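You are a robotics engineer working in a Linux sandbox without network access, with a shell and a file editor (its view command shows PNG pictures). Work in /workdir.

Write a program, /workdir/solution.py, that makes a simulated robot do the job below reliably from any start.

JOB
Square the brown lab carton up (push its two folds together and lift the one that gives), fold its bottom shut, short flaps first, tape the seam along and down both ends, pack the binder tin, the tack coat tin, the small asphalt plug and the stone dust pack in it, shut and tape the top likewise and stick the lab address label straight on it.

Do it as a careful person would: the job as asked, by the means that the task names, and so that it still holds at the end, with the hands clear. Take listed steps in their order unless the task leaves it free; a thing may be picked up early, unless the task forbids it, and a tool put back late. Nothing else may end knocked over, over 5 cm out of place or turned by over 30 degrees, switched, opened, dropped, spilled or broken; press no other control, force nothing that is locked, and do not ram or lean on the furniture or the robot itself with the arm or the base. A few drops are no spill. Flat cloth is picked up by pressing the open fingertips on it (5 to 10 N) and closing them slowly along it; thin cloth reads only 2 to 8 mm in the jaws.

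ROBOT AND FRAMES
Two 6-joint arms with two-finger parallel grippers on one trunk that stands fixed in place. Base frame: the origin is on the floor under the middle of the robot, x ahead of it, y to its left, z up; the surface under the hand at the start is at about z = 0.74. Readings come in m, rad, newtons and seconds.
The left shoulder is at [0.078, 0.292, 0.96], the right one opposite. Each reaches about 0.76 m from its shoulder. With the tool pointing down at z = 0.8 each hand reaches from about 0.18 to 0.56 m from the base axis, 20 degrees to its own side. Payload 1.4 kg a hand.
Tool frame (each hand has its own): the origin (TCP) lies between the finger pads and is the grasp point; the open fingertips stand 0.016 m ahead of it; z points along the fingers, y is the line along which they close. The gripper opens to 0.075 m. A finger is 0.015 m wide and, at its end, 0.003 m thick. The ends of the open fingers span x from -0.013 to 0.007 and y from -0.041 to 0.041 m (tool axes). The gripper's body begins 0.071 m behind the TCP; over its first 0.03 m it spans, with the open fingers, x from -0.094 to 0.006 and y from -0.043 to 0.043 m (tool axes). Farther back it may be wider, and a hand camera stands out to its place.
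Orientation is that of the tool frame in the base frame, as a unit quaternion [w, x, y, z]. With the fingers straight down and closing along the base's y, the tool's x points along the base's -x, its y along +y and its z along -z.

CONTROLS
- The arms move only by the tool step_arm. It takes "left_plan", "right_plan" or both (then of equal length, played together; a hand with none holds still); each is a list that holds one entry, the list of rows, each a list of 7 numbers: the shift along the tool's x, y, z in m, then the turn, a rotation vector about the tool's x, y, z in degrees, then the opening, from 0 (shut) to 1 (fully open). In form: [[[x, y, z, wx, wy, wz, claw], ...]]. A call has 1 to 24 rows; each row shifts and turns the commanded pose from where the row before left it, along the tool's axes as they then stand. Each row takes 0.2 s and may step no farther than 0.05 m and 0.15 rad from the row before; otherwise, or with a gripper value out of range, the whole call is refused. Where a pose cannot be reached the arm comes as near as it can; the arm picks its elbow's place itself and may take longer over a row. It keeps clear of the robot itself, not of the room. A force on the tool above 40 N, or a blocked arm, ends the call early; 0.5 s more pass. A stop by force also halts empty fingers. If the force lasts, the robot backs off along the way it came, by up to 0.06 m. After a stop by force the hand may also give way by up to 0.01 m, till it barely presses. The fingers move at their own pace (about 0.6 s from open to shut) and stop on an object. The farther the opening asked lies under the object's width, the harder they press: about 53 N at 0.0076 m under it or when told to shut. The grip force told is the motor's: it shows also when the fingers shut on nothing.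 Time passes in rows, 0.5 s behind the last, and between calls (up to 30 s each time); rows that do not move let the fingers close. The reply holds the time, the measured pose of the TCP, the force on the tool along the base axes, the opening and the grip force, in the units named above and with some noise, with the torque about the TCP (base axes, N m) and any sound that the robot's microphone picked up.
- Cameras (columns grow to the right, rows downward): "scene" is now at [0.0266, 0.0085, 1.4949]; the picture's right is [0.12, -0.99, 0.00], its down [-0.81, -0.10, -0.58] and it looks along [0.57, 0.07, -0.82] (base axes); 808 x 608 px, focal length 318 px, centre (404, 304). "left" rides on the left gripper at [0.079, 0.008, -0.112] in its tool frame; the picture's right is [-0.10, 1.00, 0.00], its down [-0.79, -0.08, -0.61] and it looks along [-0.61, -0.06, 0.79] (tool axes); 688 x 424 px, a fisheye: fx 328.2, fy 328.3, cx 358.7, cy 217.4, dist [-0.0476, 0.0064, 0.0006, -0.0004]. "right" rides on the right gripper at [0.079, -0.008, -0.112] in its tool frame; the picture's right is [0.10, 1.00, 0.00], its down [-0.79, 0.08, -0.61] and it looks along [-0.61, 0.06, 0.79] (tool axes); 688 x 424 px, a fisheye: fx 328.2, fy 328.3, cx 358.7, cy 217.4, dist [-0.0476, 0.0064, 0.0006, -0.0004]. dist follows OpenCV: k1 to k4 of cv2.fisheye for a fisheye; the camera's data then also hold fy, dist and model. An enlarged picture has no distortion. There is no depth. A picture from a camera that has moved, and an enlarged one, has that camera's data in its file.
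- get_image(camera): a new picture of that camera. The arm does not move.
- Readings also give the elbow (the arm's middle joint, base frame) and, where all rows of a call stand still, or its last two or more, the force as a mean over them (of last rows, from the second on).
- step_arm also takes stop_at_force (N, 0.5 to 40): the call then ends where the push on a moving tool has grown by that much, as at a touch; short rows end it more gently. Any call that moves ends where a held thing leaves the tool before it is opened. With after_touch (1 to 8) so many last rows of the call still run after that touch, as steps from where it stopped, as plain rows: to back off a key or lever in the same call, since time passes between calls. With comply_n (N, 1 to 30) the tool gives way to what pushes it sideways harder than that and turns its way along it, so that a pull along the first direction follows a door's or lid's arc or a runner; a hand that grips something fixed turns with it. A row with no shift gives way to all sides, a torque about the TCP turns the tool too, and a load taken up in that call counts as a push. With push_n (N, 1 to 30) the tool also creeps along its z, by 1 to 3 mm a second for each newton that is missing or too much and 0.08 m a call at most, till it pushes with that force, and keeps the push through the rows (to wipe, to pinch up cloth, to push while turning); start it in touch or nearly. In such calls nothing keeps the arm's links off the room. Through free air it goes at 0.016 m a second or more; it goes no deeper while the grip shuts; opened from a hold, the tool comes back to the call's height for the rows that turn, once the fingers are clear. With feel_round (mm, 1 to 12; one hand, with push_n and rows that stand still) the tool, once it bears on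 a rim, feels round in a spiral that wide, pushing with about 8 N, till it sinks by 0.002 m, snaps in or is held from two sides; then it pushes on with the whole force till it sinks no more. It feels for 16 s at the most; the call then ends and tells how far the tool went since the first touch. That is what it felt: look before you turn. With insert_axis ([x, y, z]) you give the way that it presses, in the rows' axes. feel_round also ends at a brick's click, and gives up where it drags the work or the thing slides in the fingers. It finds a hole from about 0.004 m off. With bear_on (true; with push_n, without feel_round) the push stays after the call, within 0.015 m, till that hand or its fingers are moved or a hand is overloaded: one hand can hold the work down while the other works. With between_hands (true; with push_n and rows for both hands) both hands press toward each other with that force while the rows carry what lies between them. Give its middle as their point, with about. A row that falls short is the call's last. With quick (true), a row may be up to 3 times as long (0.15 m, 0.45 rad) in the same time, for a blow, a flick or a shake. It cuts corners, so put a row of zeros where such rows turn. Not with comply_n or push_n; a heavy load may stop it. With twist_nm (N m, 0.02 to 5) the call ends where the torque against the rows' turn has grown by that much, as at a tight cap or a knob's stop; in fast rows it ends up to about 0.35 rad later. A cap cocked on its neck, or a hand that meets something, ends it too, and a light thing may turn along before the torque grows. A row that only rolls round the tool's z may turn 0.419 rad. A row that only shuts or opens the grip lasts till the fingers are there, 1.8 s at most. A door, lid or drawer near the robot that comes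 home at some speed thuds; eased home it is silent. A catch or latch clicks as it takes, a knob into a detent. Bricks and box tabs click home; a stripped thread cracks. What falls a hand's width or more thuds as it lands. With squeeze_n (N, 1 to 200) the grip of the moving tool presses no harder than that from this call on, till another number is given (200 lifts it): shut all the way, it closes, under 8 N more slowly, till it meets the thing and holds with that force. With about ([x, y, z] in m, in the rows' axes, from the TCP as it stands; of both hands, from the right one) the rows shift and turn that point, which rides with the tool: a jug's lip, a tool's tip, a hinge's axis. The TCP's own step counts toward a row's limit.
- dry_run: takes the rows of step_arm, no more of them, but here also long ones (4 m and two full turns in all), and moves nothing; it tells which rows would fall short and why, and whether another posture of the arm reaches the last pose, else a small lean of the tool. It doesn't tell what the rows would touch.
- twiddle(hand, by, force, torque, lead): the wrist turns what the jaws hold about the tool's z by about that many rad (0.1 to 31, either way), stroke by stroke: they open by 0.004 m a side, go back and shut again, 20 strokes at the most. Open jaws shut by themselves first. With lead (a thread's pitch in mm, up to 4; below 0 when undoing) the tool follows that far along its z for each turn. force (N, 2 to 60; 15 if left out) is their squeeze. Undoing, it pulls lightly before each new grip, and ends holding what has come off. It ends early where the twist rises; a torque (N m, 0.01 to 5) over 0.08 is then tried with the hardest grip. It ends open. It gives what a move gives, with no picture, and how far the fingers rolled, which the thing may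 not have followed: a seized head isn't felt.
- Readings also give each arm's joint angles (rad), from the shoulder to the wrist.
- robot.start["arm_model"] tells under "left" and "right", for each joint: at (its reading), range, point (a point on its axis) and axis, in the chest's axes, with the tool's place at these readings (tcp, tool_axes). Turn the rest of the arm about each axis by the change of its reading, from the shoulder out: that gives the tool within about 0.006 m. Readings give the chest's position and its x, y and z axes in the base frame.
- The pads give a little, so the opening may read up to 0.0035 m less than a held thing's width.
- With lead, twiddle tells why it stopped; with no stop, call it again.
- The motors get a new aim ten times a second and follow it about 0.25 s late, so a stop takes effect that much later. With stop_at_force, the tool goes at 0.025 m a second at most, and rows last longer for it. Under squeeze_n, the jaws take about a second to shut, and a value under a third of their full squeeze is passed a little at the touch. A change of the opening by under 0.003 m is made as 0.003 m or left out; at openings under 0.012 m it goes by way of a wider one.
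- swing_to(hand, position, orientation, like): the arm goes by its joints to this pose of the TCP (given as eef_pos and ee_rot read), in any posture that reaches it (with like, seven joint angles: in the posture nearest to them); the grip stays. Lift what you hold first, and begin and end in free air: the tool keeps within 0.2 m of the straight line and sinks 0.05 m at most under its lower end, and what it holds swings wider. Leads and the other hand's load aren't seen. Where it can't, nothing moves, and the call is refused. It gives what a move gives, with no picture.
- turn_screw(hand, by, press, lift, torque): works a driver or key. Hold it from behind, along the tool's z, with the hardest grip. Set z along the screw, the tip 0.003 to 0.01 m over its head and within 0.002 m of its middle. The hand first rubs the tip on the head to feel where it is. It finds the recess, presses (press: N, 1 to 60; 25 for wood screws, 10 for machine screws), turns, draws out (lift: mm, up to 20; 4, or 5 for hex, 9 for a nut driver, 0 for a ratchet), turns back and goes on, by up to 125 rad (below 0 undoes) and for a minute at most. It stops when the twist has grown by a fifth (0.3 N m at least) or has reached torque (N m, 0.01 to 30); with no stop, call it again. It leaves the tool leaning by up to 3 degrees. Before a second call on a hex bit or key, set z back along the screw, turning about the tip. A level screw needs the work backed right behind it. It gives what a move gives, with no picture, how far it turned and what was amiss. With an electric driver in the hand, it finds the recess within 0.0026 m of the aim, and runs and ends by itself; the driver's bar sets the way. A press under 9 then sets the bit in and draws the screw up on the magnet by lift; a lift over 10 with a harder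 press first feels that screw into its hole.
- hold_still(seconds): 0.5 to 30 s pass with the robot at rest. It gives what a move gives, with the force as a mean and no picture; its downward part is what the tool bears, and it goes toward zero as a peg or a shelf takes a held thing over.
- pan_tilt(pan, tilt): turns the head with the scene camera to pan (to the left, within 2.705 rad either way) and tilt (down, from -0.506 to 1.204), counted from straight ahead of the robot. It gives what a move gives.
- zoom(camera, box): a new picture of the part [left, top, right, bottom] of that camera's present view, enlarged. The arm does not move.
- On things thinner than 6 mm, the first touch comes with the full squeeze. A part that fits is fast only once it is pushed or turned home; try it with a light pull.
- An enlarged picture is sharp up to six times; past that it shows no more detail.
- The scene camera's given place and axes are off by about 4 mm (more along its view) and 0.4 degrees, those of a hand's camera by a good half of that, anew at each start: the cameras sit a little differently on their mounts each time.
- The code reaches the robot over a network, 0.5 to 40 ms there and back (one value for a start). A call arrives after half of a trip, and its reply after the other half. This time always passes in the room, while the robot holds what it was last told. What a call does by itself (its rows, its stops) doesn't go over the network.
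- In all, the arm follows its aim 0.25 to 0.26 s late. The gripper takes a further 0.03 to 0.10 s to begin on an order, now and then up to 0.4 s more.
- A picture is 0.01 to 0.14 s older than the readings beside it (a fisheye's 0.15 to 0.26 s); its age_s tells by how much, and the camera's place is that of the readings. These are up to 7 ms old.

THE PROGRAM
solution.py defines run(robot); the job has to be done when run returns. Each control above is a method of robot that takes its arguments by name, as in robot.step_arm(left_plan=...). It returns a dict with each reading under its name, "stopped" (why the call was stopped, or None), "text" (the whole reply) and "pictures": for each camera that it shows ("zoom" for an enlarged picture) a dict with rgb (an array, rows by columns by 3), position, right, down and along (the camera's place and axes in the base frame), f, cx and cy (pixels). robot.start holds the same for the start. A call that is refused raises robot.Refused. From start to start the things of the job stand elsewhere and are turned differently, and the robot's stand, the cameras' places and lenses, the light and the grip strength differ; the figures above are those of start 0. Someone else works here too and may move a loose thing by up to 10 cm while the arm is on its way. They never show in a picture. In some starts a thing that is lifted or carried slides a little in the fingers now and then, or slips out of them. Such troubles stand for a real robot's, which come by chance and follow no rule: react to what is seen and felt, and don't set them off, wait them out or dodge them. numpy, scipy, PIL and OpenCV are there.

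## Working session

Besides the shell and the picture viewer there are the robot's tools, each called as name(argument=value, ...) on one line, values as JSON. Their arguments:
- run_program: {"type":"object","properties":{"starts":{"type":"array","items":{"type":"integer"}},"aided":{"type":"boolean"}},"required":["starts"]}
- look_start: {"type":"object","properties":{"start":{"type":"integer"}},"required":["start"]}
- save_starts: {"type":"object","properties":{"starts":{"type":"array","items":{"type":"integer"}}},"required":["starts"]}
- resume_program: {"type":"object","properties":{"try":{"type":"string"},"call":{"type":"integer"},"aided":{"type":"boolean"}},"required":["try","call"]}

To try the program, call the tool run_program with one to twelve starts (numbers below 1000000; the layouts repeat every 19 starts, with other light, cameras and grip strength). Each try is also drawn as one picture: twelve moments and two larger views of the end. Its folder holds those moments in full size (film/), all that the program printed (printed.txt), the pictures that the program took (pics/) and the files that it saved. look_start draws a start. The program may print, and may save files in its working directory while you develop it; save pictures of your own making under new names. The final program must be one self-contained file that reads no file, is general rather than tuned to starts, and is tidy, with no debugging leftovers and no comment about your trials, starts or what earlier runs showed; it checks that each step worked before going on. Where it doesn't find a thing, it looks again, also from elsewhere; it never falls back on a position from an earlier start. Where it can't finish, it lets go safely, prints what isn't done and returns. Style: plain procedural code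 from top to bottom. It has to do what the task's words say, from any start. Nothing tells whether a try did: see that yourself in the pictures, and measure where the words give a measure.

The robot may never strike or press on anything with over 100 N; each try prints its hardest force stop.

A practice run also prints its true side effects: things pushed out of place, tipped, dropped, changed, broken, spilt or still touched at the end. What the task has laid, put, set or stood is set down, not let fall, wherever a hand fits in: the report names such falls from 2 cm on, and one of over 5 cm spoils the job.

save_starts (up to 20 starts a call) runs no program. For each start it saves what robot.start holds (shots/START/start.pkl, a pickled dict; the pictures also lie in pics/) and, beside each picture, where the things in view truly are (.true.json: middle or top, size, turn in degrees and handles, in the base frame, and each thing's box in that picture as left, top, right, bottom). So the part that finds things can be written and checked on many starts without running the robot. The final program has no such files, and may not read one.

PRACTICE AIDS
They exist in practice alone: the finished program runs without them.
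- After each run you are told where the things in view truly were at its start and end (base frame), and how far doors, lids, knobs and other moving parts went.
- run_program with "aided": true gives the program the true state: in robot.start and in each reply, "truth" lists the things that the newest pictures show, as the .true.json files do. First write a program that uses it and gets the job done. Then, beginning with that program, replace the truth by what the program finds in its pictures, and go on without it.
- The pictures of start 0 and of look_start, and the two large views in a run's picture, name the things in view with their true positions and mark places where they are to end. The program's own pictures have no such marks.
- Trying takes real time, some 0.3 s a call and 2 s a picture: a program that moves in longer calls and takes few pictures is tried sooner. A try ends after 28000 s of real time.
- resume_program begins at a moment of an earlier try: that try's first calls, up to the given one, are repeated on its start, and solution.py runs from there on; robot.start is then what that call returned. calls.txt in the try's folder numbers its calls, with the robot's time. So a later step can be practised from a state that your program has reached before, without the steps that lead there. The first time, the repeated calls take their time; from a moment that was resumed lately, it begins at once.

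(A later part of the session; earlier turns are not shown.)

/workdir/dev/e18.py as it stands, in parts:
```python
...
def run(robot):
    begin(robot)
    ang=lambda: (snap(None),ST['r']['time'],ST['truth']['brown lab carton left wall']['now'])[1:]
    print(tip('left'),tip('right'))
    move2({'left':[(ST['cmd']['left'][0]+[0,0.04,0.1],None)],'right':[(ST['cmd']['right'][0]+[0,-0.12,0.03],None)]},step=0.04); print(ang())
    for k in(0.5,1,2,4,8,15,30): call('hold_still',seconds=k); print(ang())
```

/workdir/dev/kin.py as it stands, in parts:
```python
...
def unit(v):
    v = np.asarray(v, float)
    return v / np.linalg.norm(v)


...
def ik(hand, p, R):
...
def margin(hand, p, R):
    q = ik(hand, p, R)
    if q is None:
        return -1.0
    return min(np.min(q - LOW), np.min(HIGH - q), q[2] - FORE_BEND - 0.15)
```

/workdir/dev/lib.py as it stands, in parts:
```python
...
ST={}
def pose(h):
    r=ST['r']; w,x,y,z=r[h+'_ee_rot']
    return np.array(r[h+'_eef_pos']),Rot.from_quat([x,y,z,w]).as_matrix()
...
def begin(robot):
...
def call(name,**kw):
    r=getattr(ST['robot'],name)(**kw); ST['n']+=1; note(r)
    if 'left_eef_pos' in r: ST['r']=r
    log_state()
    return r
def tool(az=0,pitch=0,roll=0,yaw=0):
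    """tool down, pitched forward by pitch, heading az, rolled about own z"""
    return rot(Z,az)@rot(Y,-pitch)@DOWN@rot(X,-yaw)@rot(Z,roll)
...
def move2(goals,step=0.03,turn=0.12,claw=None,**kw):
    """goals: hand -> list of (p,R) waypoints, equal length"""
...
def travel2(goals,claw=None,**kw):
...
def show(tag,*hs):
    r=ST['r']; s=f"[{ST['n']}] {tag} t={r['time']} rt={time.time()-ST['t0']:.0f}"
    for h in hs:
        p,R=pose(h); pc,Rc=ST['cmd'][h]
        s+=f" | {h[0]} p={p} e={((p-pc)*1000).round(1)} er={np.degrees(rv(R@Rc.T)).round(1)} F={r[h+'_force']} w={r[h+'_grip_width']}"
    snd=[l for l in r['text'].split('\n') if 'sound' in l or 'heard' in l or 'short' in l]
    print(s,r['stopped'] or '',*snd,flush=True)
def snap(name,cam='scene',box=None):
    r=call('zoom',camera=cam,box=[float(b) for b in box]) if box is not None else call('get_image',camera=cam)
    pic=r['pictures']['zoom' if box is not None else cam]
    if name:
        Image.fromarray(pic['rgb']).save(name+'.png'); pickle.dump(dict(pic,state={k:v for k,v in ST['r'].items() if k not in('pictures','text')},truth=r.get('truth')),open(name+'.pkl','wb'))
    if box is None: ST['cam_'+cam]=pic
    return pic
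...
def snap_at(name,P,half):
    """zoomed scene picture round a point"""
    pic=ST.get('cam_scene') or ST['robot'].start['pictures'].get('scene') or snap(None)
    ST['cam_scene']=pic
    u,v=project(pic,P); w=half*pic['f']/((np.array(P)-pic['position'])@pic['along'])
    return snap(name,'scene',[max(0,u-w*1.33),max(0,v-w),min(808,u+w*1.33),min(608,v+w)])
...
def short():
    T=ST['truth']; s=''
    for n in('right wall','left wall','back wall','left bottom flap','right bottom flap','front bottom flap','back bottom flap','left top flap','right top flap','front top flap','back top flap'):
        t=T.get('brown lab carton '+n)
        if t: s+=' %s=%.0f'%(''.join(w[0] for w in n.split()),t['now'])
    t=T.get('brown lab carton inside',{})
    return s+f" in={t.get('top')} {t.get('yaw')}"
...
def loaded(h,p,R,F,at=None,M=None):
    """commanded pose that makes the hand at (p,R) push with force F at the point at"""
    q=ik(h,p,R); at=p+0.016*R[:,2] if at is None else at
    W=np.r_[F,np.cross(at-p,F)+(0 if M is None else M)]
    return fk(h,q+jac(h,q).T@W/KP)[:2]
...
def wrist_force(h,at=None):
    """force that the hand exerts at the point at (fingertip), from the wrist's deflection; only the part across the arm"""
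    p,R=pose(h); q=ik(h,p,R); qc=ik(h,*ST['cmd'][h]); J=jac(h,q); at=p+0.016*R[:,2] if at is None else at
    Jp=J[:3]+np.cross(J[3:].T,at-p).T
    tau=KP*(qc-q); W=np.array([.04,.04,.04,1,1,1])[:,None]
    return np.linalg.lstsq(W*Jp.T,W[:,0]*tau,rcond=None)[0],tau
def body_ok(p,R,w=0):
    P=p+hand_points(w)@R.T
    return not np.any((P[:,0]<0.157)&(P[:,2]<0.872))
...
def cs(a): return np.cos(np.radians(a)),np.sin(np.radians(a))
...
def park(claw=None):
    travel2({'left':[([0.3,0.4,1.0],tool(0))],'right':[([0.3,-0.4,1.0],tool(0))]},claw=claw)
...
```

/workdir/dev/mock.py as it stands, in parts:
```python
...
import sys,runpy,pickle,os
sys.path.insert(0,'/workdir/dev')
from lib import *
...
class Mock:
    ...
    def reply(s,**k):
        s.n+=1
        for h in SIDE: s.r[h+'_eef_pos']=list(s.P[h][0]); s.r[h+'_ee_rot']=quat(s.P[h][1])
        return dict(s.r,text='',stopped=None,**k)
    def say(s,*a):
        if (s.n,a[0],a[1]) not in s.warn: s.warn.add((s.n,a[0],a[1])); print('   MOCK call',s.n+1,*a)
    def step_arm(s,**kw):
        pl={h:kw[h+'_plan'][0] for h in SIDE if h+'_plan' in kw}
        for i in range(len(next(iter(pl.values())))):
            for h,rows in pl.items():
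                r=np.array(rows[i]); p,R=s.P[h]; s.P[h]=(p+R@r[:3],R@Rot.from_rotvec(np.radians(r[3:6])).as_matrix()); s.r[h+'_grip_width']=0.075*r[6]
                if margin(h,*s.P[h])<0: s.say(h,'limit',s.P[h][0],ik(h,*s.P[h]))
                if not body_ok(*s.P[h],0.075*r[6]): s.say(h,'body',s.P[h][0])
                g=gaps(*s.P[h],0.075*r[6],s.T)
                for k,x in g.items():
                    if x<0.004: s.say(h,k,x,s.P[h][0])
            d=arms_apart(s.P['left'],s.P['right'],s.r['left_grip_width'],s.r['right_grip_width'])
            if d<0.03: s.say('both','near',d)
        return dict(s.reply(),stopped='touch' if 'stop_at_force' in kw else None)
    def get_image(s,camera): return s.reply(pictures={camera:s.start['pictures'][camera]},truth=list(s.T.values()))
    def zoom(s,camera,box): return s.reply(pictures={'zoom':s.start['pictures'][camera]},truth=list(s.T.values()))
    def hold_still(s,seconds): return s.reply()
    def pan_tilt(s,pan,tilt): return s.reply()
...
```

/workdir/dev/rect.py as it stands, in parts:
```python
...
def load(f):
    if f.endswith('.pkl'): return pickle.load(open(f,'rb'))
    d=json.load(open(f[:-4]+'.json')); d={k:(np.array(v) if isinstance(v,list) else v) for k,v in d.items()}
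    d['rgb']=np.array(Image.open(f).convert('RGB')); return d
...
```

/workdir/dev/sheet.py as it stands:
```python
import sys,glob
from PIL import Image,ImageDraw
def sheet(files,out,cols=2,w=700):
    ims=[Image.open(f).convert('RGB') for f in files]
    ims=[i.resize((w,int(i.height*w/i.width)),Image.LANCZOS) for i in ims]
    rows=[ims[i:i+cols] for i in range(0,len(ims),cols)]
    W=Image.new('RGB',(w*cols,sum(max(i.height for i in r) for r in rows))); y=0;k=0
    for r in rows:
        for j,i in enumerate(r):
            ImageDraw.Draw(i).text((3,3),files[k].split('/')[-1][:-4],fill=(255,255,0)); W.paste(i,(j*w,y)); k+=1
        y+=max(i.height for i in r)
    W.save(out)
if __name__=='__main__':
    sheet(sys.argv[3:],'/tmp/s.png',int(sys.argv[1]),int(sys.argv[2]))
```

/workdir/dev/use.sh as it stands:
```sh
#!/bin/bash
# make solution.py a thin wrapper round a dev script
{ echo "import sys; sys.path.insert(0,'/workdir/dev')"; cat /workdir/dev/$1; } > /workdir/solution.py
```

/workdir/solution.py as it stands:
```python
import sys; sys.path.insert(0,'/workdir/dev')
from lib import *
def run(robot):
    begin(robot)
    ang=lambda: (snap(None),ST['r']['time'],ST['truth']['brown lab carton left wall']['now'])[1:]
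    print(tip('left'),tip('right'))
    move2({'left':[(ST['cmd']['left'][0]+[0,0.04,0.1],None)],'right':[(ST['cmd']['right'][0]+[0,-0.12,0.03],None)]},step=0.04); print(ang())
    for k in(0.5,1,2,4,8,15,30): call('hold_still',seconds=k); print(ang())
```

```bash
cd /workdir; cat >> dev/lib.py <<'E'
def box_pose():
    """centre of the four walls, u (along the seam), a (tube axis, bottom to top), from the truth"""
    T=ST['truth']; g=lambda n,k: np.array(T['brown lab carton '+n][k])
    fb,ft,bb,bt=[g(n,'pivot') for n in('front bottom flap','front top flap','back bottom flap','back top flap')]
    return (fb+ft+bb+bt)/4,unit(g('front top flap','axis')),unit(ft+bt-fb-bb)
def side_tool(n,d,gam):
    """tool that meets a wall (inward normal n), leaning by gam along d; camera toward the wall"""
    z=cs(gam)[0]*n+cs(gam)[1]*d; x=cs(gam)[1]*n-cs(gam)[0]*d
    return np.column_stack([x,np.cross(z,x),z])
def edge(P,R):
    """pose that puts the camera-side edge of the fingertips at P"""
    return (np.array(P,float)-0.016*R[:,2]-0.007*R[:,0],R)
def etip(h):
    p,R=pose(h); return p+0.016*R[:,2]+0.007*R[:,0]
def fresh():
    for n in [n for n in ST['truth'] if 'carton' in n]: ST.setdefault('old',{})[n]=ST['truth'].pop(n)
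    snap(None); miss=[n for n in ST['old'] if n not in ST['truth']]
    for n in miss: ST['truth'][n]=ST['old'][n]
    return [n[17:] for n in miss]
E
cat > dev/e19.py <<'E'
from lib import *
def run(robot):
    begin(robot); ST['cmd']['left']=pose('left')
    ang=lambda: (snap(None),ST['r']['time'],ST['truth']['brown lab carton left wall']['now'])[1:]
    print(ang()); park(claw=1); print(ang())
    for k in(4,15): call('hold_still',seconds=k); print(ang())
    print(fresh(),box_pose(),short()); snap('a')
    c,u,a=box_pose(); u=unit(u*[1,1,0]); v=np.cross(Z,u); gam=40
    N={'left':u,'right':-u}
    def hp(h,c,phi,out,f=0):
        R=side_tool(N[h],-cs(phi)[0]*Z+cs(phi)[1]*v,gam); P=c-N[h]*(0.129+out)
        return loaded(h,*edge(P,R),f*N[h],at=P) if f else edge(P,R)
    travel2({h:[hp(h,c+0.12*Z,40,0.03),hp(h,c+0.02*Z,55,0.03)] for h in N})
    move2({h:[hp(h,c,55,0.01)] for h in N},step=0.01)
    for f,o in((0,0),(4,0),(8,0),(12,0)):
        move2({h:[hp(h,c,55,o,f)] for h in N},step=0.005); print(f,etip('left')-c,etip('right')-c,wrist_force('left')[0],wrist_force('right')[0])
    print(fresh(),box_pose(),short()); snap_at('b',c,0.3)
    c1=np.array([0.40,c[1],0.74+0.19])
    move2({h:[hp(h,c+0.03*Z,55,0,12)] for h in N},step=0.01); print(fresh(),box_pose(),short())
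    move2({h:[hp(h,c1,55,0,12)] for h in N},step=0.015); print(fresh(),box_pose(),short())
    move2({h:[hp(h,c1,phi,0,12) for phi in np.linspace(55,-35,19)[1:]] for h in N},step=0.015); print(fresh(),box_pose(),short()); snap_at('c',c1,0.3)
    c2=c1.copy(); c2[2]=0.74+0.1355
    move2({h:[hp(h,c2,-35,0,12)] for h in N},step=0.006); print(fresh(),box_pose(),short()); show('down','left','right')
    move2({h:[hp(h,c2,-35,0,6),hp(h,c2,-35,0,0),hp(h,c2,-35,0.04,0)] for h in N},step=0.01); print(fresh(),box_pose(),short())
    travel2({h:[hp(h,c2+0.05*Z,0,0.08)] for h in N}); print(fresh(),box_pose(),short()); snap_at('d',c2,0.3)
E
dev/use.sh e19.py; python3 dev/mock.py dev/e19.py 042_start9 116.8 2>&1 | grep -E "MOCK|Error|Trace|!!" | head -30
```

```text
   MOCK call 2 left limit [0.4224 0.3044 0.9774] [ 0.3596  0.9579  0.8958  1.995  -1.0015  0.775 ]
   MOCK call 2 right limit [ 0.4137 -0.3416  0.9896] [-0.2656  0.6098  1.0452  1.5997  0.3988 -0.2954]
   MOCK call 10 left limit [0.3198 0.4057 0.8988] [ 0.7206  0.9729  1.3136  1.8834 -0.7973  1.0695]
   MOCK call 11 left limit [0.4336 0.1926 1.0186] [-0.0126  1.0477  2.2683 -2.557  -0.7182  2.9391]
   MOCK call 12 left limit [0.4331 0.173  1.0299] [-0.0747  0.9909  2.3004 -2.4953 -0.6746  2.9967]
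   MOCK call 13 left limit [0.4307 0.1705 1.0376] [-0.084   0.9677  2.3064 -2.4931 -0.6686  2.9936]
   MOCK call 14 left limit [0.4236 0.1692 1.047 ] [-0.0931  0.9586  2.298  -2.5308 -0.6636  2.9676]
   MOCK call 15 left limit [0.4162 0.1682 1.056 ] [-0.1023  0.9491  2.2895 -2.5677 -0.6579  2.942 ]
   MOCK call 18 left limit [0.4115 0.1745 1.065 ] [-0.0868  0.9323  2.286  -2.597  -0.6664  2.9032]
   MOCK call 20 left limit [0.4069 0.2064 1.0785] [ 0.0144  0.8857  2.3088 -2.6423 -0.7219  2.7943]
   MOCK call 22 left limit [0.3811 0.2643 1.1011] [ 0.2255  0.8103  2.3363 -2.8158 -0.8555  2.4289]
   MOCK call 25 left limit [0.4079 0.2617 1.1016] [ 0.1748  1.0917  1.4122 -3.253  -0.7241  0.3678]
   MOCK call 27 left limit [0.4062 0.2165 1.0749] [ 0.0674  1.1367  1.4579 -3.2815 -0.8088  0.4648]
   MOCK call 29 left limit [0.4075 0.2454 1.015 ] [ 0.1688  1.291   1.369  -3.415  -0.849   0.4477]
```

```bash
cd /workdir; python3 - <<'E'
import sys; sys.path.insert(0,'dev')
from lib import *
L=pickle.load(open('runs/042_start9/cmdlog.pkl','rb')); key=list(L)[-1]; print(key)
cmd,claw,T,V=pickle.loads(L[key])
for k,t in T.items():
    if 'carton' in k: print(k[17:],{a:b for a,b in t.items() if a not in('name','box','moves','shut_open')})
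E
```

```text
(116.8, (0.4319, 0.2429, 0.9136), (0.4366, -0.2636, 0.9668))
inside {'top': [0.394, 0.006, 0.828], 'size': [0.238, 0.158], 'yaw': -88.0}
back bottom flap {'centre': [0.344, 0.027, 0.914], 'handles': [[0.311, -0.015, 0.914]], 'axis': [0.04, -1.0, 0.0], 'pivot': [0.387, 0.028, 0.914], 'now': 0.0}
back wall {'centre': [0.438, 0.031, 0.914], 'axis': [-1.0, -0.04, 0.0], 'pivot': [0.443, -0.094, 0.912], 'now': 82.3}
left bottom flap {'centre': [0.343, 0.142, 0.828], 'handles': [[0.309, 0.144, 0.855]], 'axis': [-0.01, 0.13, 0.99], 'pivot': [0.387, 0.144, 0.828], 'now': -0.0}
front bottom flap {'centre': [0.338, -0.029, 0.742], 'handles': [[0.303, 0.011, 0.742]], 'axis': [-0.02, 1.0, 0.0], 'pivot': [0.382, -0.028, 0.742], 'now': 0.0}
left wall {'centre': [0.433, 0.146, 0.828], 'axis': [-1.0, -0.04, 0.0], 'pivot': [0.433, 0.155, 0.912], 'now': 97.7}
back top flap {'centre': [0.532, 0.034, 0.914], 'handles': [[0.567, 0.036, 0.914]], 'axis': [-0.04, 1.0, 0.0], 'pivot': [0.489, 0.033, 0.914], 'now': 0.0}
left top flap {'centre': [0.523, 0.15, 0.828], 'handles': [[0.558, 0.151, 0.828]], 'axis': [0.01, -0.13, -0.99], 'pivot': [0.48, 0.148, 0.828], 'now': -0.0}
front top flap {'centre': [0.528, 0.047, 0.743], 'handles': [[0.563, 0.047, 0.743]], 'axis': [-0.01, -1.0, -0.01], 'pivot': [0.485, 0.047, 0.743], 'now': 0.8}
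right bottom flap {'centre': [0.354, -0.111, 0.828], 'handles': [[0.319, -0.116, 0.801]], 'axis': [0.01, -0.13, -0.99], 'pivot': [0.397, -0.11, 0.828], 'now': 0.0}
right wall {'centre': [0.444, -0.108, 0.828], 'axis': [-1.0, -0.04, 0.0], 'pivot': [0.444, -0.117, 0.743], 'now': 97.7}
 {'centre': [0.439, 0.008, 0.742], 'size': [0.25, 0.101, 0.004], 'yaw': -88.0, 'tilt': 0, 'foot_top_z': [0.74, 0.743]}
right top flap {'centre': [0.534, -0.104, 0.828], 'handles': [[0.568, -0.102, 0.828]], 'axis': [-0.01, 0.13, 0.99], 'pivot': [0.49, -0.106, 0.828], 'now': 0.1}
```

```bash
cd /workdir; python3 - <<'E'
import re
s=open('dev/lib.py').read()
s=s.replace("""    fb,ft,bb,bt=[g(n,'pivot') for n in('front bottom flap','front top flap','back bottom flap','back top flap')]
    return (fb+ft+bb+bt)/4,unit(g('front top flap','axis')),unit(ft+bt-fb-bb)""","""    l,r=g('left wall','centre'),g('right wall','centre')
    return (l+r)/2,unit(r-l),-unit(g('left wall','axis')+g('right wall','axis'))""")
open('dev/lib.py','w').write(s)
s=open('dev/e19.py').read()
s=s.replace("; ST['cmd']['left']=pose('left')","")
s=s.replace("print(ang()); park(claw=1)","print(ang()); move2({'left':[(ST['cmd']['left'][0]+[0,0.03,0.01],None)],'right':[(ST['cmd']['right'][0]+[0,-0.12,0.03],None)]},step=0.04); print(ang()); park(claw=1)")
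open('dev/e19.py','w').write(s)
E
dev/use.sh e19.py; python3 dev/mock.py dev/e19.py 042_start9 115.8 2>&1 | grep -E "MOCK|Error|Trace|!!" | head -30
```

```text
Traceback (most recent call last):
IndexError: list index out of range
```

```bash
cd /workdir; ls runs/041_start9; python3 - <<'E'
import pickle
for r in('040','041','042'):
    L=pickle.load(open(f'runs/{r}_start9/cmdlog.pkl','rb')); print(r,[k[0] for k in L][-6:])
E
python3 dev/mock.py dev/e19.py 041_start9 115.8 2>&1 | grep -E "MOCK|Error|Trace|!!" | head -30
```

```text
calls.txt
cmdlog.pkl
film
film.png
pics
printed.txt
solution.py
040 [71.8, 73.0, 74.2, 75.4, 76.4, 87.0]
041 [82.0, 83.0, 84.0, 94.6, 105.2, 115.8]
042 [116.8]
   MOCK call 2 left limit [0.4341 0.2527 0.9026] [ 0.2387  0.9489  1.1855  1.5467 -1.0721  0.581 ]
   MOCK call 2 right limit [ 0.4369 -0.2944  0.9752] [-0.1795  0.6768  1.0251  1.544   0.5069 -0.2076]
   MOCK call 4 left limit [0.4213 0.2781 0.9169] [ 0.2785  0.8899  1.1717  1.611  -0.9489  0.6087]
   MOCK call 4 right limit [ 0.4137 -0.3416  0.9896] [-0.2656  0.6098  1.0452  1.5997  0.3988 -0.2954]
   MOCK call 12 left feeder -0.008 [0.4342 0.2351 0.8643]
   MOCK call 12 left label -0.0 [0.4342 0.2351 0.8643]
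   MOCK call 13 left feeder -0.015 [0.4263 0.2263 0.8292]
   MOCK call 13 left label -0.001 [0.4263 0.2263 0.8292]
   MOCK call 14 left feeder -0.013 [0.427  0.208  0.8158]
   MOCK call 14 left label 0.003 [0.427  0.208  0.8158]
   MOCK call 15 left feeder -0.006 [0.425  0.1999 0.8166]
   MOCK call 15 left label 0.003 [0.425  0.1999 0.8166]
   MOCK call 16 left feeder -0.005 [0.4182 0.1908 0.8188]
   MOCK call 16 left label 0.003 [0.4182 0.1908 0.8188]
   MOCK call 17 left feeder -0.005 [0.4112 0.1822 0.8212]
   MOCK call 20 left feeder 0.001 [0.4065 0.1765 0.8303]
   MOCK call 24 left limit [0.3977 0.1802 0.9467] [ 0.1129  0.6887  1.5645  1.5502 -0.8976 -1.417 ]
   MOCK call 27 left limit [0.3992 0.1802 0.9403] [ 0.1111  0.7466  1.5184  1.6152 -0.8906 -1.4286]
   MOCK call 29 left feeder 0.002 [0.3967 0.2132 0.8795]
   MOCK call 29 left label 0.001 [0.3959 0.2332 0.8795]
   MOCK call 29 left limit [0.3955 0.2432 0.8795] [ 0.264   0.8855  1.4924  1.5524 -0.7271 -1.3242]
```

```bash
cd /workdir; python3 dev/layouts.py >/dev/null 2>&1; cat dev/layouts.py | head -60
```

```text
import json,glob,numpy as np,cv2
def truth(s):
    T={}
    for f in glob.glob(f'/workdir/shots/{s}/pics/*.true.json'):
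        d=json.load(open(f))
        for t in (d if isinstance(d,list) else d.get('things',d)): T[t['name']]=t
    return T
if __name__=='__main__':
    S=300; ims=[]
    for s in range(19):
        T=truth(s); im=np.full((270,400,3),255,np.uint8)
        px=lambda p:(int(200-p[1]*S),int(265-p[0]*S))
        def box(c,yaw,a,b,col):
            u=np.array([np.cos(np.radians(yaw)),np.sin(np.radians(yaw))]); v=np.array([-u[1],u[0]])
            cv2.polylines(im,[np.array([px(np.array(c[:2])+i*u+j*v) for i,j in((a[0],b[0]),(a[1],b[0]),(a[1],b[1]),(a[0],b[1]))])],True,col,1)
        for x in(0.2,0.4,0.6): cv2.line(im,px((x,0.66)),px((x,-0.66)),(225,225,225))
        cv2.line(im,px((0,0)),px((0.85,0)),(225,225,225))
        t=dict(T['brown lab carton inside']); a=np.radians(t['yaw']); t['centre']=np.array(t['top'][:2])+0.0445*np.array([-np.sin(a),np.cos(a)]); box(t['centre'],t['yaw'],(-0.125,0.295),(-0.135,0.135),(30,90,160)); box(t['centre'],t['yaw'],(-0.125,0.125),(-0.05,0.05),(30,90,160))
        t=T['label feeder']; box(t['centre'],t['yaw'],(-0.06,0.06),(-0.059,0.059),(0,0,0))
        t=T['lab address label']; box(t['centre'],t['yaw'],(-0.038,0.038),(-0.057,0.057),(150,150,150))
        t=T.get('red tape gun',dict(centre=np.zeros(3),yaw=0)); box(t['centre'],t['yaw'],(-0.153,-0.03),(-0.029,-0.007),(0,0,255)); a=np.radians(t['yaw']); G=np.array([[np.cos(a),-np.sin(a)],[np.sin(a),np.cos(a)]])
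        cv2.circle(im,px(t['centre'][:2]+G@[0.036,0.009]),int(0.054*S),(0,120,255)); cv2.circle(im,px(t['centre'][:2]+G@[0.142,-0.05]),int(0.012*S),(0,0,0))
        for n,col in(('binder tin',(0,0,255)),('tack coat tin',(255,0,0)),('small asphalt plug',(0,0,0))): cv2.circle(im,px(T.get(n,dict(centre=[0,0]))['centre']),int(0.027*S),col,-1)
        t=T.get('stone dust pack',dict(centre=np.zeros(3),yaw=0)); box(t['centre'],t['yaw'],(-0.0375,0.0375),(-0.025,0.025),(0,160,0))
        for y in(0.3,-0.3): cv2.circle(im,px((0.06,y)),4,(0,0,0),-1)
        cv2.putText(im,str(s),(5,20),0,0.6,(0,0,0),1); cv2.rectangle(im,(0,0),(399,269),(0,0,0))
        ims.append(im)
    ims.append(ims[0]*0+255)
    cv2.imwrite('/tmp/lay.png',np.vstack([np.hstack(ims[i:i+4]) for i in range(0,20,4)]))
```

View /tmp/lay.png

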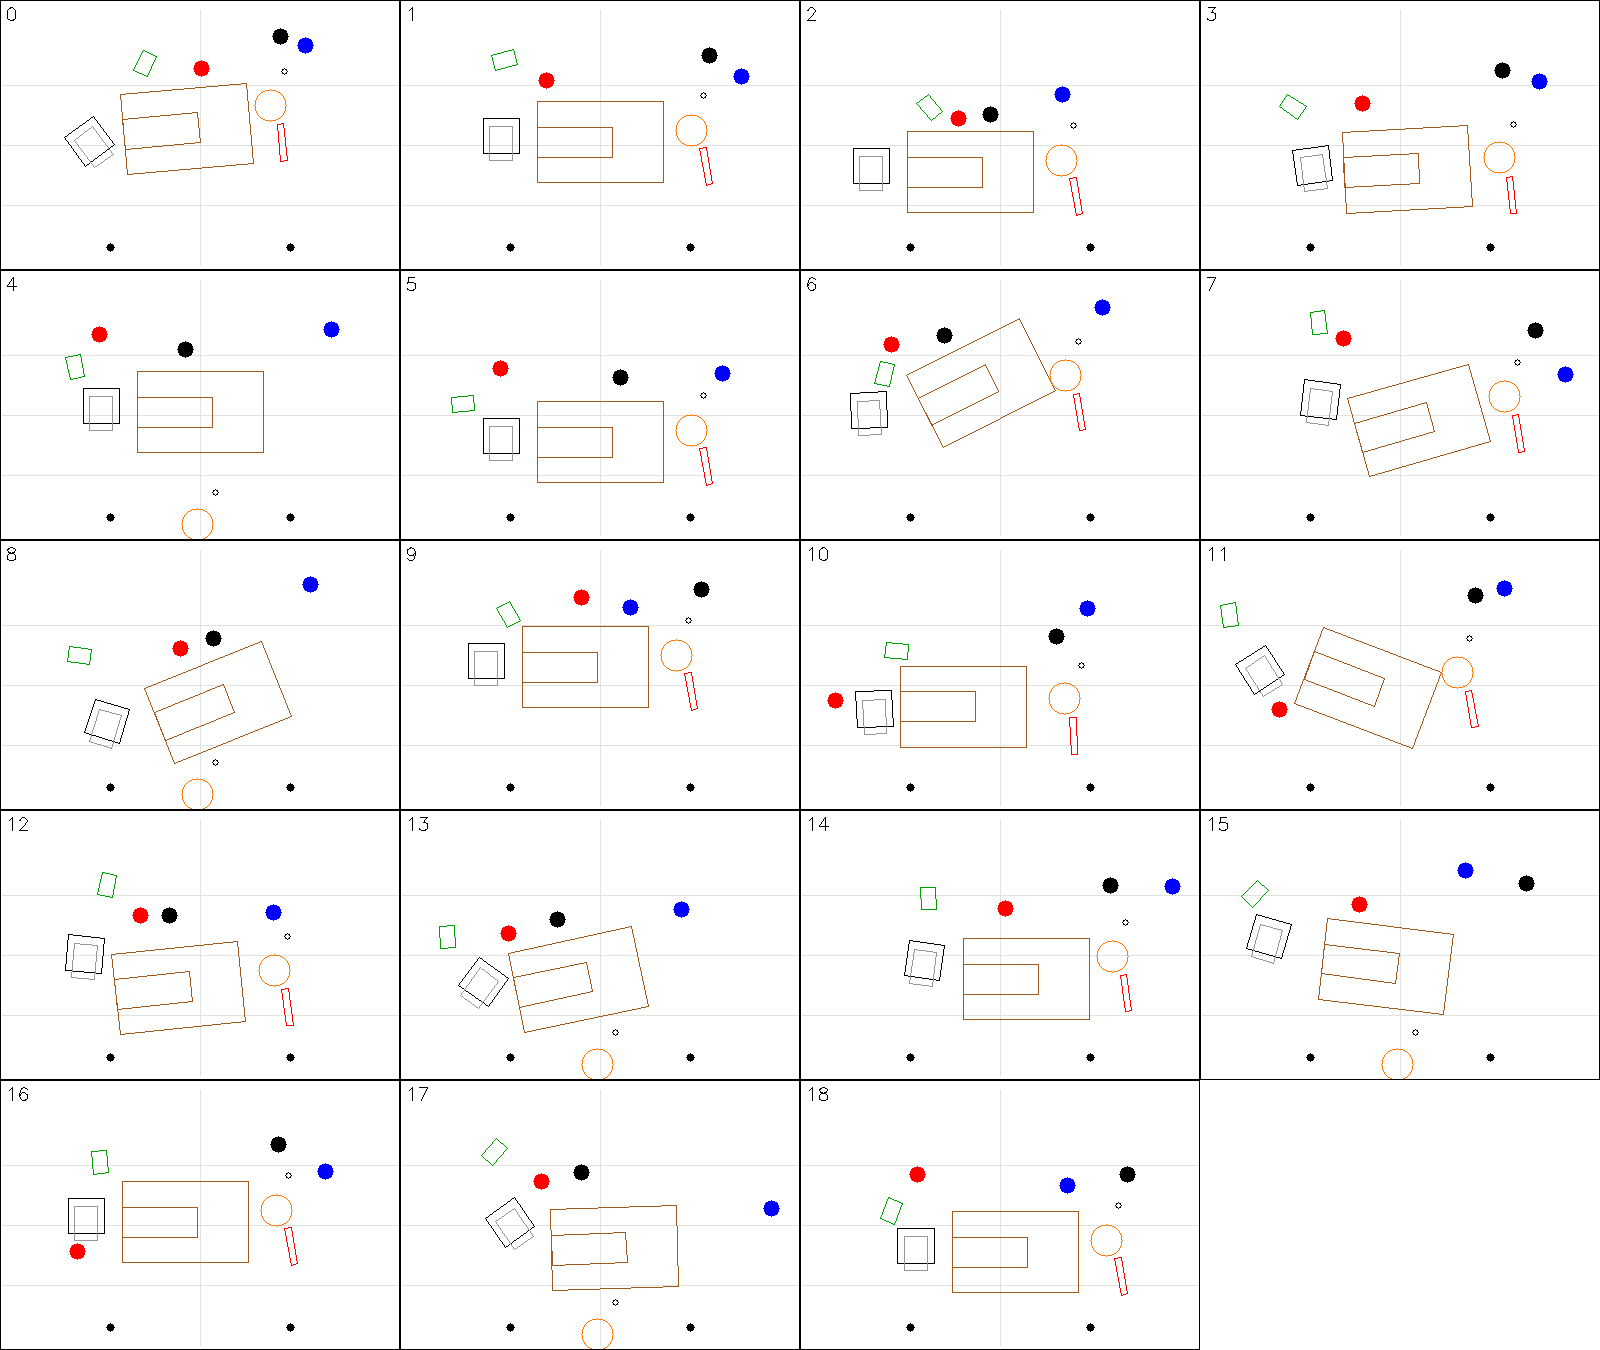

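```bash
cd /workdir; cat > /tmp/s1.py <<'E'
import sys; sys.path.insert(0,'/workdir/dev')
from lib import *
u=-Y; v=X; N={'left':u,'right':-u}
for cx in(0.28,0.34,0.40,0.46):
  for cy in(0.05,-0.1):
    for z in (0.87,0.93):
      s=''
      for h in N:
        ok=[]
        for phi in range(-90,121,5):
            best=-1
            for gam in(30,35,40,45):
                R=side_tool(N[h],-cs(phi)[0]*Z+cs(phi)[1]*v,gam); P=np.array([cx,cy,z])-0.129*N[h]
                a=edge(P,R); b=loaded(h,*a,12*N[h],at=P) if ik(h,*a) is not None else a
                m=min(margin(h,*a),margin(h,*b))
                if not(body_ok(*a,0.075) and body_ok(*b,0.075)): m=-1
                best=max(best,m)
            if best>0.03: ok.append(phi)
        s+=f' {h} {min(ok)}..{max(ok)} ({len(ok)})' if ok else ' none'
      print(cx,cy,z,s)
E
python3 /tmp/s1.py
```

```text
0.28 0.05 0.87  left -60..75 (28) right -75..50 (26)
0.28 0.05 0.93  left -40..80 (25) right -65..60 (26)
0.28 -0.1 0.87  left -80..50 (10) right -50..75 (26)
0.28 -0.1 0.93  left -75..70 (13) right -25..85 (23)
0.34 0.05 0.87  left -45..75 (25) right -65..60 (26)
0.34 0.05 0.93  left -30..80 (23) right -55..75 (27)
0.34 -0.1 0.87  left -70..60 (18) right -35..80 (24)
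0.34 -0.1 0.93  left -65..75 (20) right -20..85 (22)
0.4 0.05 0.87  left -35..80 (24) right -55..70 (26)
0.4 0.05 0.93  left -25..85 (23) right -45..85 (27)
0.4 -0.1 0.87  left -60..70 (27) right -25..85 (23)
0.4 -0.1 0.93  left -55..85 (29) right -15..85 (21)
0.46 0.05 0.87  left -25..85 (23) right -40..80 (25)
0.46 0.05 0.93  left -15..90 (22) right -35..90 (26)
0.46 -0.1 0.87  left -50..85 (28) right -15..85 (21)
0.46 -0.1 0.93  left -45..95 (29) right -5..90 (20)
```

```bash
cd /workdir; cat > dev/e19.py <<'E'
from lib import *
def run(robot):
    begin(robot)
    ang=lambda: (snap(None),ST['r']['time'],ST['truth']['brown lab carton left wall']['now'])[1:]
    print(ang()); move2({'left':[(ST['cmd']['left'][0]+[0,0.02,0.0],None)],'right':[(ST['cmd']['right'][0]+[0,-0.12,0.0],None)]},step=0.04); print(ang())
    travel2({'left':[([0.3,0.4,0.98],tool(0))],'right':[([0.3,-0.4,0.98],tool(0))]},claw=1); print(ang())
    for k in(4,15): call('hold_still',seconds=k); print(ang())
    print(fresh(),box_pose(),short()); snap('a')
    c,u,a=box_pose(); u=unit(u*[1,1,0]); v=np.cross(Z,u); gam=42
    N={'left':u,'right':-u}
    def hp(h,c,phi,out,f=0):
        R=side_tool(N[h],-cs(phi)[0]*Z+cs(phi)[1]*v,gam); P=c-N[h]*(0.129+out)
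        return loaded(h,*edge(P,R),f*N[h],at=P) if f else edge(P,R)
    c=c+0.04*Z
    travel2({h:[hp(h,c+0.07*Z,50,0.05),hp(h,c+0.02*Z,62,0.03)] for h in N})
    move2({h:[hp(h,c,62,0.01)] for h in N},step=0.01)
    for f,o in((0,0),(4,0),(8,0),(12,0)):
        move2({h:[hp(h,c,62,o,f)] for h in N},step=0.005); print(f,etip('left')-c,etip('right')-c,wrist_force('left')[0],wrist_force('right')[0])
    print(fresh(),box_pose(),short()); snap_at('b',c,0.3)
    c1=np.array([0.40,c[1],0.74+0.2])
    move2({h:[hp(h,c+0.03*Z,62,0,12)] for h in N},step=0.01); print(fresh(),box_pose(),short())
    move2({h:[hp(h,c1,62,0,12)] for h in N},step=0.015); print(fresh(),box_pose(),short())
    move2({h:[hp(h,c1-0.035*Z*k/18,62-5*k,0,12) for k in range(1,19)] for h in N},step=0.015); print(fresh(),box_pose(),short()); snap_at('c',c1,0.3)
    c2=c1.copy(); c2[2]=0.74+0.1355
    move2({h:[hp(h,c2,-28,0,12)] for h in N},step=0.006); print(fresh(),box_pose(),short()); show('down','left','right')
    move2({h:[hp(h,c2,-28,0,6),hp(h,c2,-28,0,0),hp(h,c2,-20,0.03,0)] for h in N},step=0.01); print(fresh(),box_pose(),short())
    travel2({h:[hp(h,c2+0.05*Z,0,0.06)] for h in N}); print(fresh(),box_pose(),short()); snap_at('d',c2,0.3)
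E
dev/use.sh e19.py; python3 dev/mock.py dev/e19.py 041_start9 115.8 2>&1 | grep -E "MOCK|Error|Trace|!!" | head -30
```

```text
   MOCK call 2 left limit [0.4341 0.2577 0.8976] [ 0.2498  0.9677  1.1735  1.5573 -1.0663  0.6007]
   MOCK call 12 left feeder -0.002 [0.4252 0.2327 0.8756]
   MOCK call 12 left label 0.002 [0.4252 0.2327 0.8756]
   MOCK call 13 left feeder -0.002 [0.4255 0.2261 0.8689]
   MOCK call 13 left label 0.002 [0.4255 0.2261 0.8689]
   MOCK call 14 left feeder -0.001 [0.4262 0.2078 0.8556]
   MOCK call 15 left feeder 0.0 [0.424  0.1996 0.8562]
```

```bash
cd /workdir; sed -i "s/c=c+0.04\*Z/c=c+0.05*Z/; s/'left':\[(ST\['cmd'\]\['left'\]\[0\]+\[0,0.02,0.0\],None)\]/'left':[(ST['cmd']['left'][0]+[-0.01,0.02,0.0],None)]/; s/0.74+0.2\])/0.74+0.21])/; s/c1-0.035\*Z/c1-0.045*Z/; s/c1=np.array(\[0.40/c1=np.array([0.41/" dev/e19.py; dev/use.sh e19.py; python3 dev/mock.py dev/e19.py 041_start9 115.8 2>&1 | grep -E "MOCK|Error|Trace|!!" | head -30
```

```text
   MOCK call 12 left feeder -0.002 [0.4252 0.2327 0.8856]
   MOCK call 12 left label 0.002 [0.4252 0.2327 0.8856]
   MOCK call 13 left feeder -0.002 [0.4255 0.2261 0.8789]
   MOCK call 14 left feeder -0.001 [0.4262 0.2078 0.8656]
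```

```bash
cd /workdir; python3 - <<'E'
s=open('dev/mock.py').read()
s=s.replace("""        for i in range(len(next(iter(pl.values())))):""","""        worst={}
        for i in range(len(next(iter(pl.values())))):""")
s=s.replace("if x<0.004: s.say(h,k,x,s.P[h][0])","if x<worst.get((h,k),(0.004,))[0]: worst[h,k]=(x,s.P[h][0])")
s=s.replace("        return dict(s.reply(),stopped='touch'","        for k,x in worst.items(): s.say(*k,*x)\n        return dict(s.reply(),stopped='touch'")
open('dev/mock.py','w').write(s)
E
python3 dev/mock.py dev/e19.py 041_start9 115.8 2>&1 | cut -c1-250 | head -30
```

```text
(0.0, 125.7)
(0.0, 125.7)
(0.0, 125.7)
(0.0, 125.7)
(0.0, 125.7)
[] (array([0.437 , 0.0575, 0.813 ]), array([ 0.0395, -0.9992,  0.0079]), array([ 0.9992,  0.04  , -0.    ]))  rw=126 lw=126 bw=54 lbf=-0 rbf=0 fbf=0 bbf=0 ltf=-0 rtf=0 ftf=1 btf=0 in=[0.394, 0.006, 0.828] -88.0
   MOCK call 12 left feeder -0.002 [0.4252 0.2327 0.8856]
   MOCK call 12 left label 0.002 [0.4252 0.2327 0.8856]
   MOCK call 13 left feeder -0.002 [0.4255 0.2261 0.8789]
   MOCK call 14 left feeder -0.001 [0.4262 0.2078 0.8656]
0 [-0.0051  0.1289  0.    ] [ 0.0051 -0.1289  0.    ] [ 0. -0. -0.] [-0. -0.  0.]
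4 [-0.013   0.1191  0.0022] [-0.0039 -0.1189  0.0036] [ 0. -0. -0.] [-0. -0.  0.]
8 [-0.0211  0.1098  0.0045] [-0.0133 -0.1094  0.0072] [ 0. -0. -0.] [-0. -0.  0.]
12 [-0.0295  0.1009  0.0069] [-0.0229 -0.1003  0.0107] [ 0. -0. -0.] [-0. -0. -0.]
[] (array([0.437 , 0.0575, 0.813 ]), array([ 0.0395, -0.9992,  0.0079]), array([ 0.9992,  0.04  , -0.    ]))  rw=126 lw=126 bw=54 lbf=-0 rbf=0 fbf=0 bbf=0 ltf=-0 rtf=0 ftf=1 btf=0 in=[0.394, 0.006, 0.828] -88.0
[] (array([0.437 , 0.0575, 0.813 ]), array([ 0.0395, -0.9992,  0.0079]), array([ 0.9992,  0.04  , -0.    ]))  rw=126 lw=126 bw=54 lbf=-0 rbf=0 fbf=0 bbf=0 ltf=-0 rtf=0 ftf=1 btf=0 in=[0.394, 0.006, 0.828] -88.0
[] (array([0.437 , 0.0575, 0.813 ]), array([ 0.0395, -0.9992,  0.0079]), array([ 0.9992,  0.04  , -0.    ]))  rw=126 lw=126 bw=54 lbf=-0 rbf=0 fbf=0 bbf=0 ltf=-0 rtf=0 ftf=1 btf=0 in=[0.394, 0.006, 0.828] -88.0
[] (array([0.437 , 0.0575, 0.813 ]), array([ 0.0395, -0.9992,  0.0079]), array([ 0.9992,  0.04  , -0.    ]))  rw=126 lw=126 bw=54 lbf=-0 rbf=0 fbf=0 bbf=0 ltf=-0 rtf=0 ftf=1 btf=0 in=[0.394, 0.006, 0.828] -88.0
[] (array([0.437 , 0.0575, 0.813 ]), array([ 0.0395, -0.9992,  0.0079]), array([ 0.9992,  0.04  , -0.    ]))  rw=126 lw=126 bw=54 lbf=-0 rbf=0 fbf=0 bbf=0 ltf=-0 rtf=0 ftf=1 btf=0 in=[0.394, 0.006, 0.828] -88.0
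[28] down t=0.0 rt=2 | l p=[0.4073 0.1781 0.8936] e=[0. 0. 0.] er=[-0. -0.  0.] F=[-0.2, 0.2, -0.5] w=0.075 | r p=[ 0.414  -0.0605  0.8957] e=[0. 0. 0.] er=[-0. -0.  0.] F=[0.5, 0.4, -0.1] w=0.075 
[] (array([0.437 , 0.0575, 0.813 ]), array([ 0.0395, -0.9992,  0.0079]), array([ 0.9992,  0.04  , -0.    ]))  rw=126 lw=126 bw=54 lbf=-0 rbf=0 fbf=0 bbf=0 ltf=-0 rtf=0 ftf=1 btf=0 in=[0.394, 0.006, 0.828] -88.0
[] (array([0.437 , 0.0575, 0.813 ]), array([ 0.0395, -0.9992,  0.0079]), array([ 0.9992,  0.04  , -0.    ]))  rw=126 lw=126 bw=54 lbf=-0 rbf=0 fbf=0 bbf=0 ltf=-0 rtf=0 ftf=1 btf=0 in=[0.394, 0.006, 0.828] -88.0
```

resume_program(try="041_start9", call=99, aided=true)

```text
start 9: the program ran to its end; ended at 163 s after 33 calls; force stops 0; side effects: none; picture: runs/043_start9/film.png
truly, at the start (base frame, m): binder tin middle [0.692, 0.063, 0.758], turned -178.0 degrees; brown lab carton inside top [0.415, 0.135, 0.828], turned -90.0 degrees; tack coat tin middle [0.658, -0.103, 0.758], turned 163.0 degrees; small asphalt plug middle [0.718, -0.337, 0.759], turned -10.0 degrees; stone dust pack middle [0.635, 0.306, 0.757], turned -151.0 degrees; lab address label middle [0.455, 0.38, 0.815], turned -90.0 degrees; brown lab carton back bottom flap middle [0.366, -0.035, 0.752], turned to 0.0 degrees (shut 90.0, open 0.0); brown lab carton back wall middle [0.46, -0.035, 0.752], turned to 178.0 degrees (shut 90.0, open 0.0); brown lab carton left bottom flap middle [0.37, 0.175, 0.749], turned to 0.0 degrees (shut 90.0, open 0.0); brown lab carton front bottom flap middle [0.366, 0.135, 0.742], turned to 0.0 degrees (shut 90.0, open 0.0); brown lab carton left wall middle [0.46, 0.175, 0.749], turned to 2.0 degrees (shut 90.0, open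 0.0); label feeder middle [0.481, 0.38, 0.777], turned -90.0 degrees; brown lab carton back top flap middle [0.554, -0.035, 0.752], turned to 0.0 degrees (shut 90.0, open 0.0); red tape gun middle [0.466, -0.271, 0.769], turned 10.0 degrees; brown lab carton left top flap middle [0.55, 0.175, 0.749], turned to 0.0 degrees (shut 90.0, open 0.0); brown lab carton front top flap middle [0.554, 0.135, 0.742], turned to 0.0 degrees (shut 90.0, open 0.0)
truly, at the end (base frame, m): brown lab carton middle [0.281, 0.0, 0.876], turned -85.0 degrees; binder tin middle [0.692, 0.063, 0.758], turned -178.0 degrees; brown lab carton inside top [0.368, 0.007, 0.921], turned -85.0 degrees; tack coat tin middle [0.658, -0.103, 0.758], turned 163.0 degrees; small asphalt plug middle [0.718, -0.337, 0.759], turned -10.0 degrees; stone dust pack middle [0.635, 0.306, 0.757], turned -151.0 degrees; lab address label middle [0.455, 0.38, 0.815], turned -90.0 degrees; brown lab carton right bottom flap middle [0.378, -0.122, 0.966], turned to 0.0 degrees (shut 90.0, open 0.0); brown lab carton right wall middle [0.378, -0.122, 0.876], turned to 87.8 degrees (shut 90.0, open 0.0); brown lab carton left bottom flap middle [0.358, 0.131, 0.966], turned to -0.0 degrees (shut 90.0, open 0.0); brown lab carton left wall middle [0.358, 0.131, 0.876], turned to 87.8 degrees (shut 90.0, open 0.0); brown lab carton right top flap middle [0.378, -0.122, 0.787], turned to 0.1 degrees (shut 90.0, open 0.0); brown lab carton left top flap middle [0.358, 0.131, 0.787], turned to -0.0 degrees (shut 90.0, open 0.0); brown lab carton back wall middle [0.455, 0.008, 0.876], turned to 92.2 degrees (shut 90.0, open 0.0); brown lab carton back bottom flap middle [0.455, 0.008, 0.97], turned to 0.0 degrees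 (shut 90.0, open 0.0); label feeder middle [0.481, 0.38, 0.777], turned -90.0 degrees
truly, parts that move: brown lab carton back bottom flap turns from 90 (shut) to 0 (open) degrees: 0 at the start, 0 to 0 on the way, 0 at the end; brown lab carton back wall turns from 90 (shut) to 0 (open) degrees: 178 at the start, 54.3 to 178 on the way, 92.2 at the end; brown lab carton left bottom flap turns from 90 (shut) to 0 (open) degrees: 0 at the start, 0 to 0 on the way, -0 at the end; brown lab carton front bottom flap turns from 90 (shut) to 0 (open) degrees: 0 at the start, 0 to 0 on the way, 0 at the end; brown lab carton left wall turns from 90 (shut) to 0 (open) degrees: 2 at the start, 2 to 125.7 on the way, 87.8 at the end; brown lab carton back top flap turns from 90 (shut) to 0 (open) degrees: 0 at the start, 0 to 0 on the way, 0 at the end; brown lab carton left top flap turns from 90 (shut) to 0 (open) degrees: 0 at the start, 0 to 0 on the way, -0 at the end; brown lab carton front top flap turns from 90 (shut) to 0 (open) degrees: 0 at the start, 0 to 1.6 on the way, 1.6 at the end
flap', 'front top flap'] (array([0.4395, 0.0075, 0.829 ]), array([ 0.0434, -0.9991,  0.    ]), array([ 0.9992,  0.04  , -0.    ]))  rw=90 lw=90 bw=90 lbf=-0 rbf=0 fbf=0 bbf=0 ltf=-0 rtf=0 ftf=1 btf=0 in=[0.395, 0.006, 0.828] -87.0
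0 [-0.0058  0.1285 -0.0029] [ 0.0046 -0.1286  0.    ] [0.3352 0.7414 0.5221] [-0.1074  0.0931 -0.4356]
4 [-0.008   0.126  -0.0028] [ 0.0034 -0.1263  0.0002] [-0.1535 -2.0622  0.5384] [-0.3002  2.8123 -0.4958]
8 [-0.0093  0.1246 -0.0027] [ 0.0026 -0.1252  0.0004] [ 0.024  -5.5233  0.3599] [-0.6723  6.2983 -0.5935]
12 [-0.0104  0.1234 -0.0022] [ 0.0019 -0.1241  0.0005] [ 0.0068 -9.0726 -0.0079] [-1.1917  9.6632 -0.6519]
['front bottom flap'] (array([0.4385, 0.0085, 0.829 ]), array([ 0.0513, -0.9987,  0.    ]), array([ 0.9988,  0.0499, -0.    ]))  rw=90 lw=90 bw=90 lbf=-0 rbf=0 fbf=0 bbf=0 ltf=-0 rtf=0 ftf=1 btf=0 in=[0.394, 0.007, 0.828] -87.0
['front bottom flap'] (array([0.434, 0.008, 0.852]), array([ 0.0629, -0.998 ,  0.0079]), array([ 0.9982,  0.0599, -0.01  ]))  rw=89 lw=89 bw=91 lbf=-0 rbf=0 fbf=0 bbf=0 ltf=-0 rtf=0 ftf=1 btf=0 in=[0.389, 0.006, 0.852] -86.0
['front bottom flap'] (array([0.407 , 0.0075, 0.8945]), array([ 0.071 , -0.9974,  0.0118]), array([ 0.9976,  0.0698, -0.    ]))  rw=89 lw=89 bw=91 lbf=-0 rbf=0 fbf=0 bbf=0 ltf=-0 rtf=0 ftf=1 btf=0 in=[0.362, 0.006, 0.894] -86.0
['front bottom flap'] (array([0.3675, 0.0035, 0.9055]), array([ 0.0905, -0.9958,  0.0118]), array([ 0.03  , -0.01  , -0.9995]))  rw=88 lw=88 bw=92 lbf=-0 rbf=0 fbf=0 bbf=0 ltf=-0 rtf=0 ftf=1 btf=0 in=[0.365, 0.007, 0.95] -85.0
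['front bottom flap'] (array([0.368 , 0.0035, 0.8795]), array([ 0.0866, -0.9962,  0.0118]), array([ 0.03  , -0.01  , -0.9995]))  rw=88 lw=88 bw=92 lbf=-0 rbf=0 fbf=0 bbf=0 ltf=-0 rtf=0 ftf=2 btf=0 in=[0.366, 0.007, 0.924] -85.0
[28] down t=159.4 rt=83 | l p=[0.4027 0.1456 0.8843] e=[ -3.3  17.  -10.2] er=[ 3.5  0.5 -0.6] F=[-0.3, 9.1, 2.7] w=0.0751 | r p=[ 0.4186 -0.1348  0.8795] e=[  2.6 -24.1 -14.6] er=[-4.8 -2.1  0.5] F=[0.4, -9.3, 0.2] w=0.0751 
['front bottom flap', 'front top flap'] (array([0.368 , 0.0045, 0.876 ]), array([ 0.0788, -0.9969,  0.    ]), array([-0., -0., -1.]))  rw=88 lw=88 bw=92 lbf=-0 rbf=0 fbf=0 bbf=0 ltf=-0 rtf=0 ftf=2 btf=0 in=[0.368, 0.007, 0.921] -85.0
['front bottom flap', 'back top flap', 'front top flap'] (array([0.368 , 0.0045, 0.876 ]), array([ 0.0788, -0.9969,  0.    ]), array([-0., -0., -1.]))  rw=88 lw=88 bw=92 lbf=-0 rbf=0 fbf=0 bbf=0 ltf=-0 rtf=0 ftf=2 btf=0 in=[0.368, 0.007, 0.921] -85.0
```

```bash
cd /workdir; head -6 runs/043_start9/printed.txt; tail -3 runs/043_start9/calls.txt; python3 dev/sheet.py 3 640 runs/043_start9/b.png runs/043_start9/c.png runs/043_start9/d.png
```

```text
(115.8, 125.7)
(117.0, 98.9)
(119.6, 89.7)
(124.2, 89.7)
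(139.8, 89.7)
['front bottom flap', 'back top flap', 'front top flap'] (array([0.4395, 0.0075, 0.829 ]), array([ 0.0434, -0.9991,  0.    ]), array([ 0.9992,  0.04  , -0.    ]))  rw=90 lw=90 bw=90 lbf=-0 rbf=0 fbf=0 bbf=0 ltf=-0 rtf=0 ftf=1 btf=0 in=[0.395, 0.006, 0.828] -87.0
130 162.9 s step_arm
131 163.0 s get_image
132 163.0 s zoom
```

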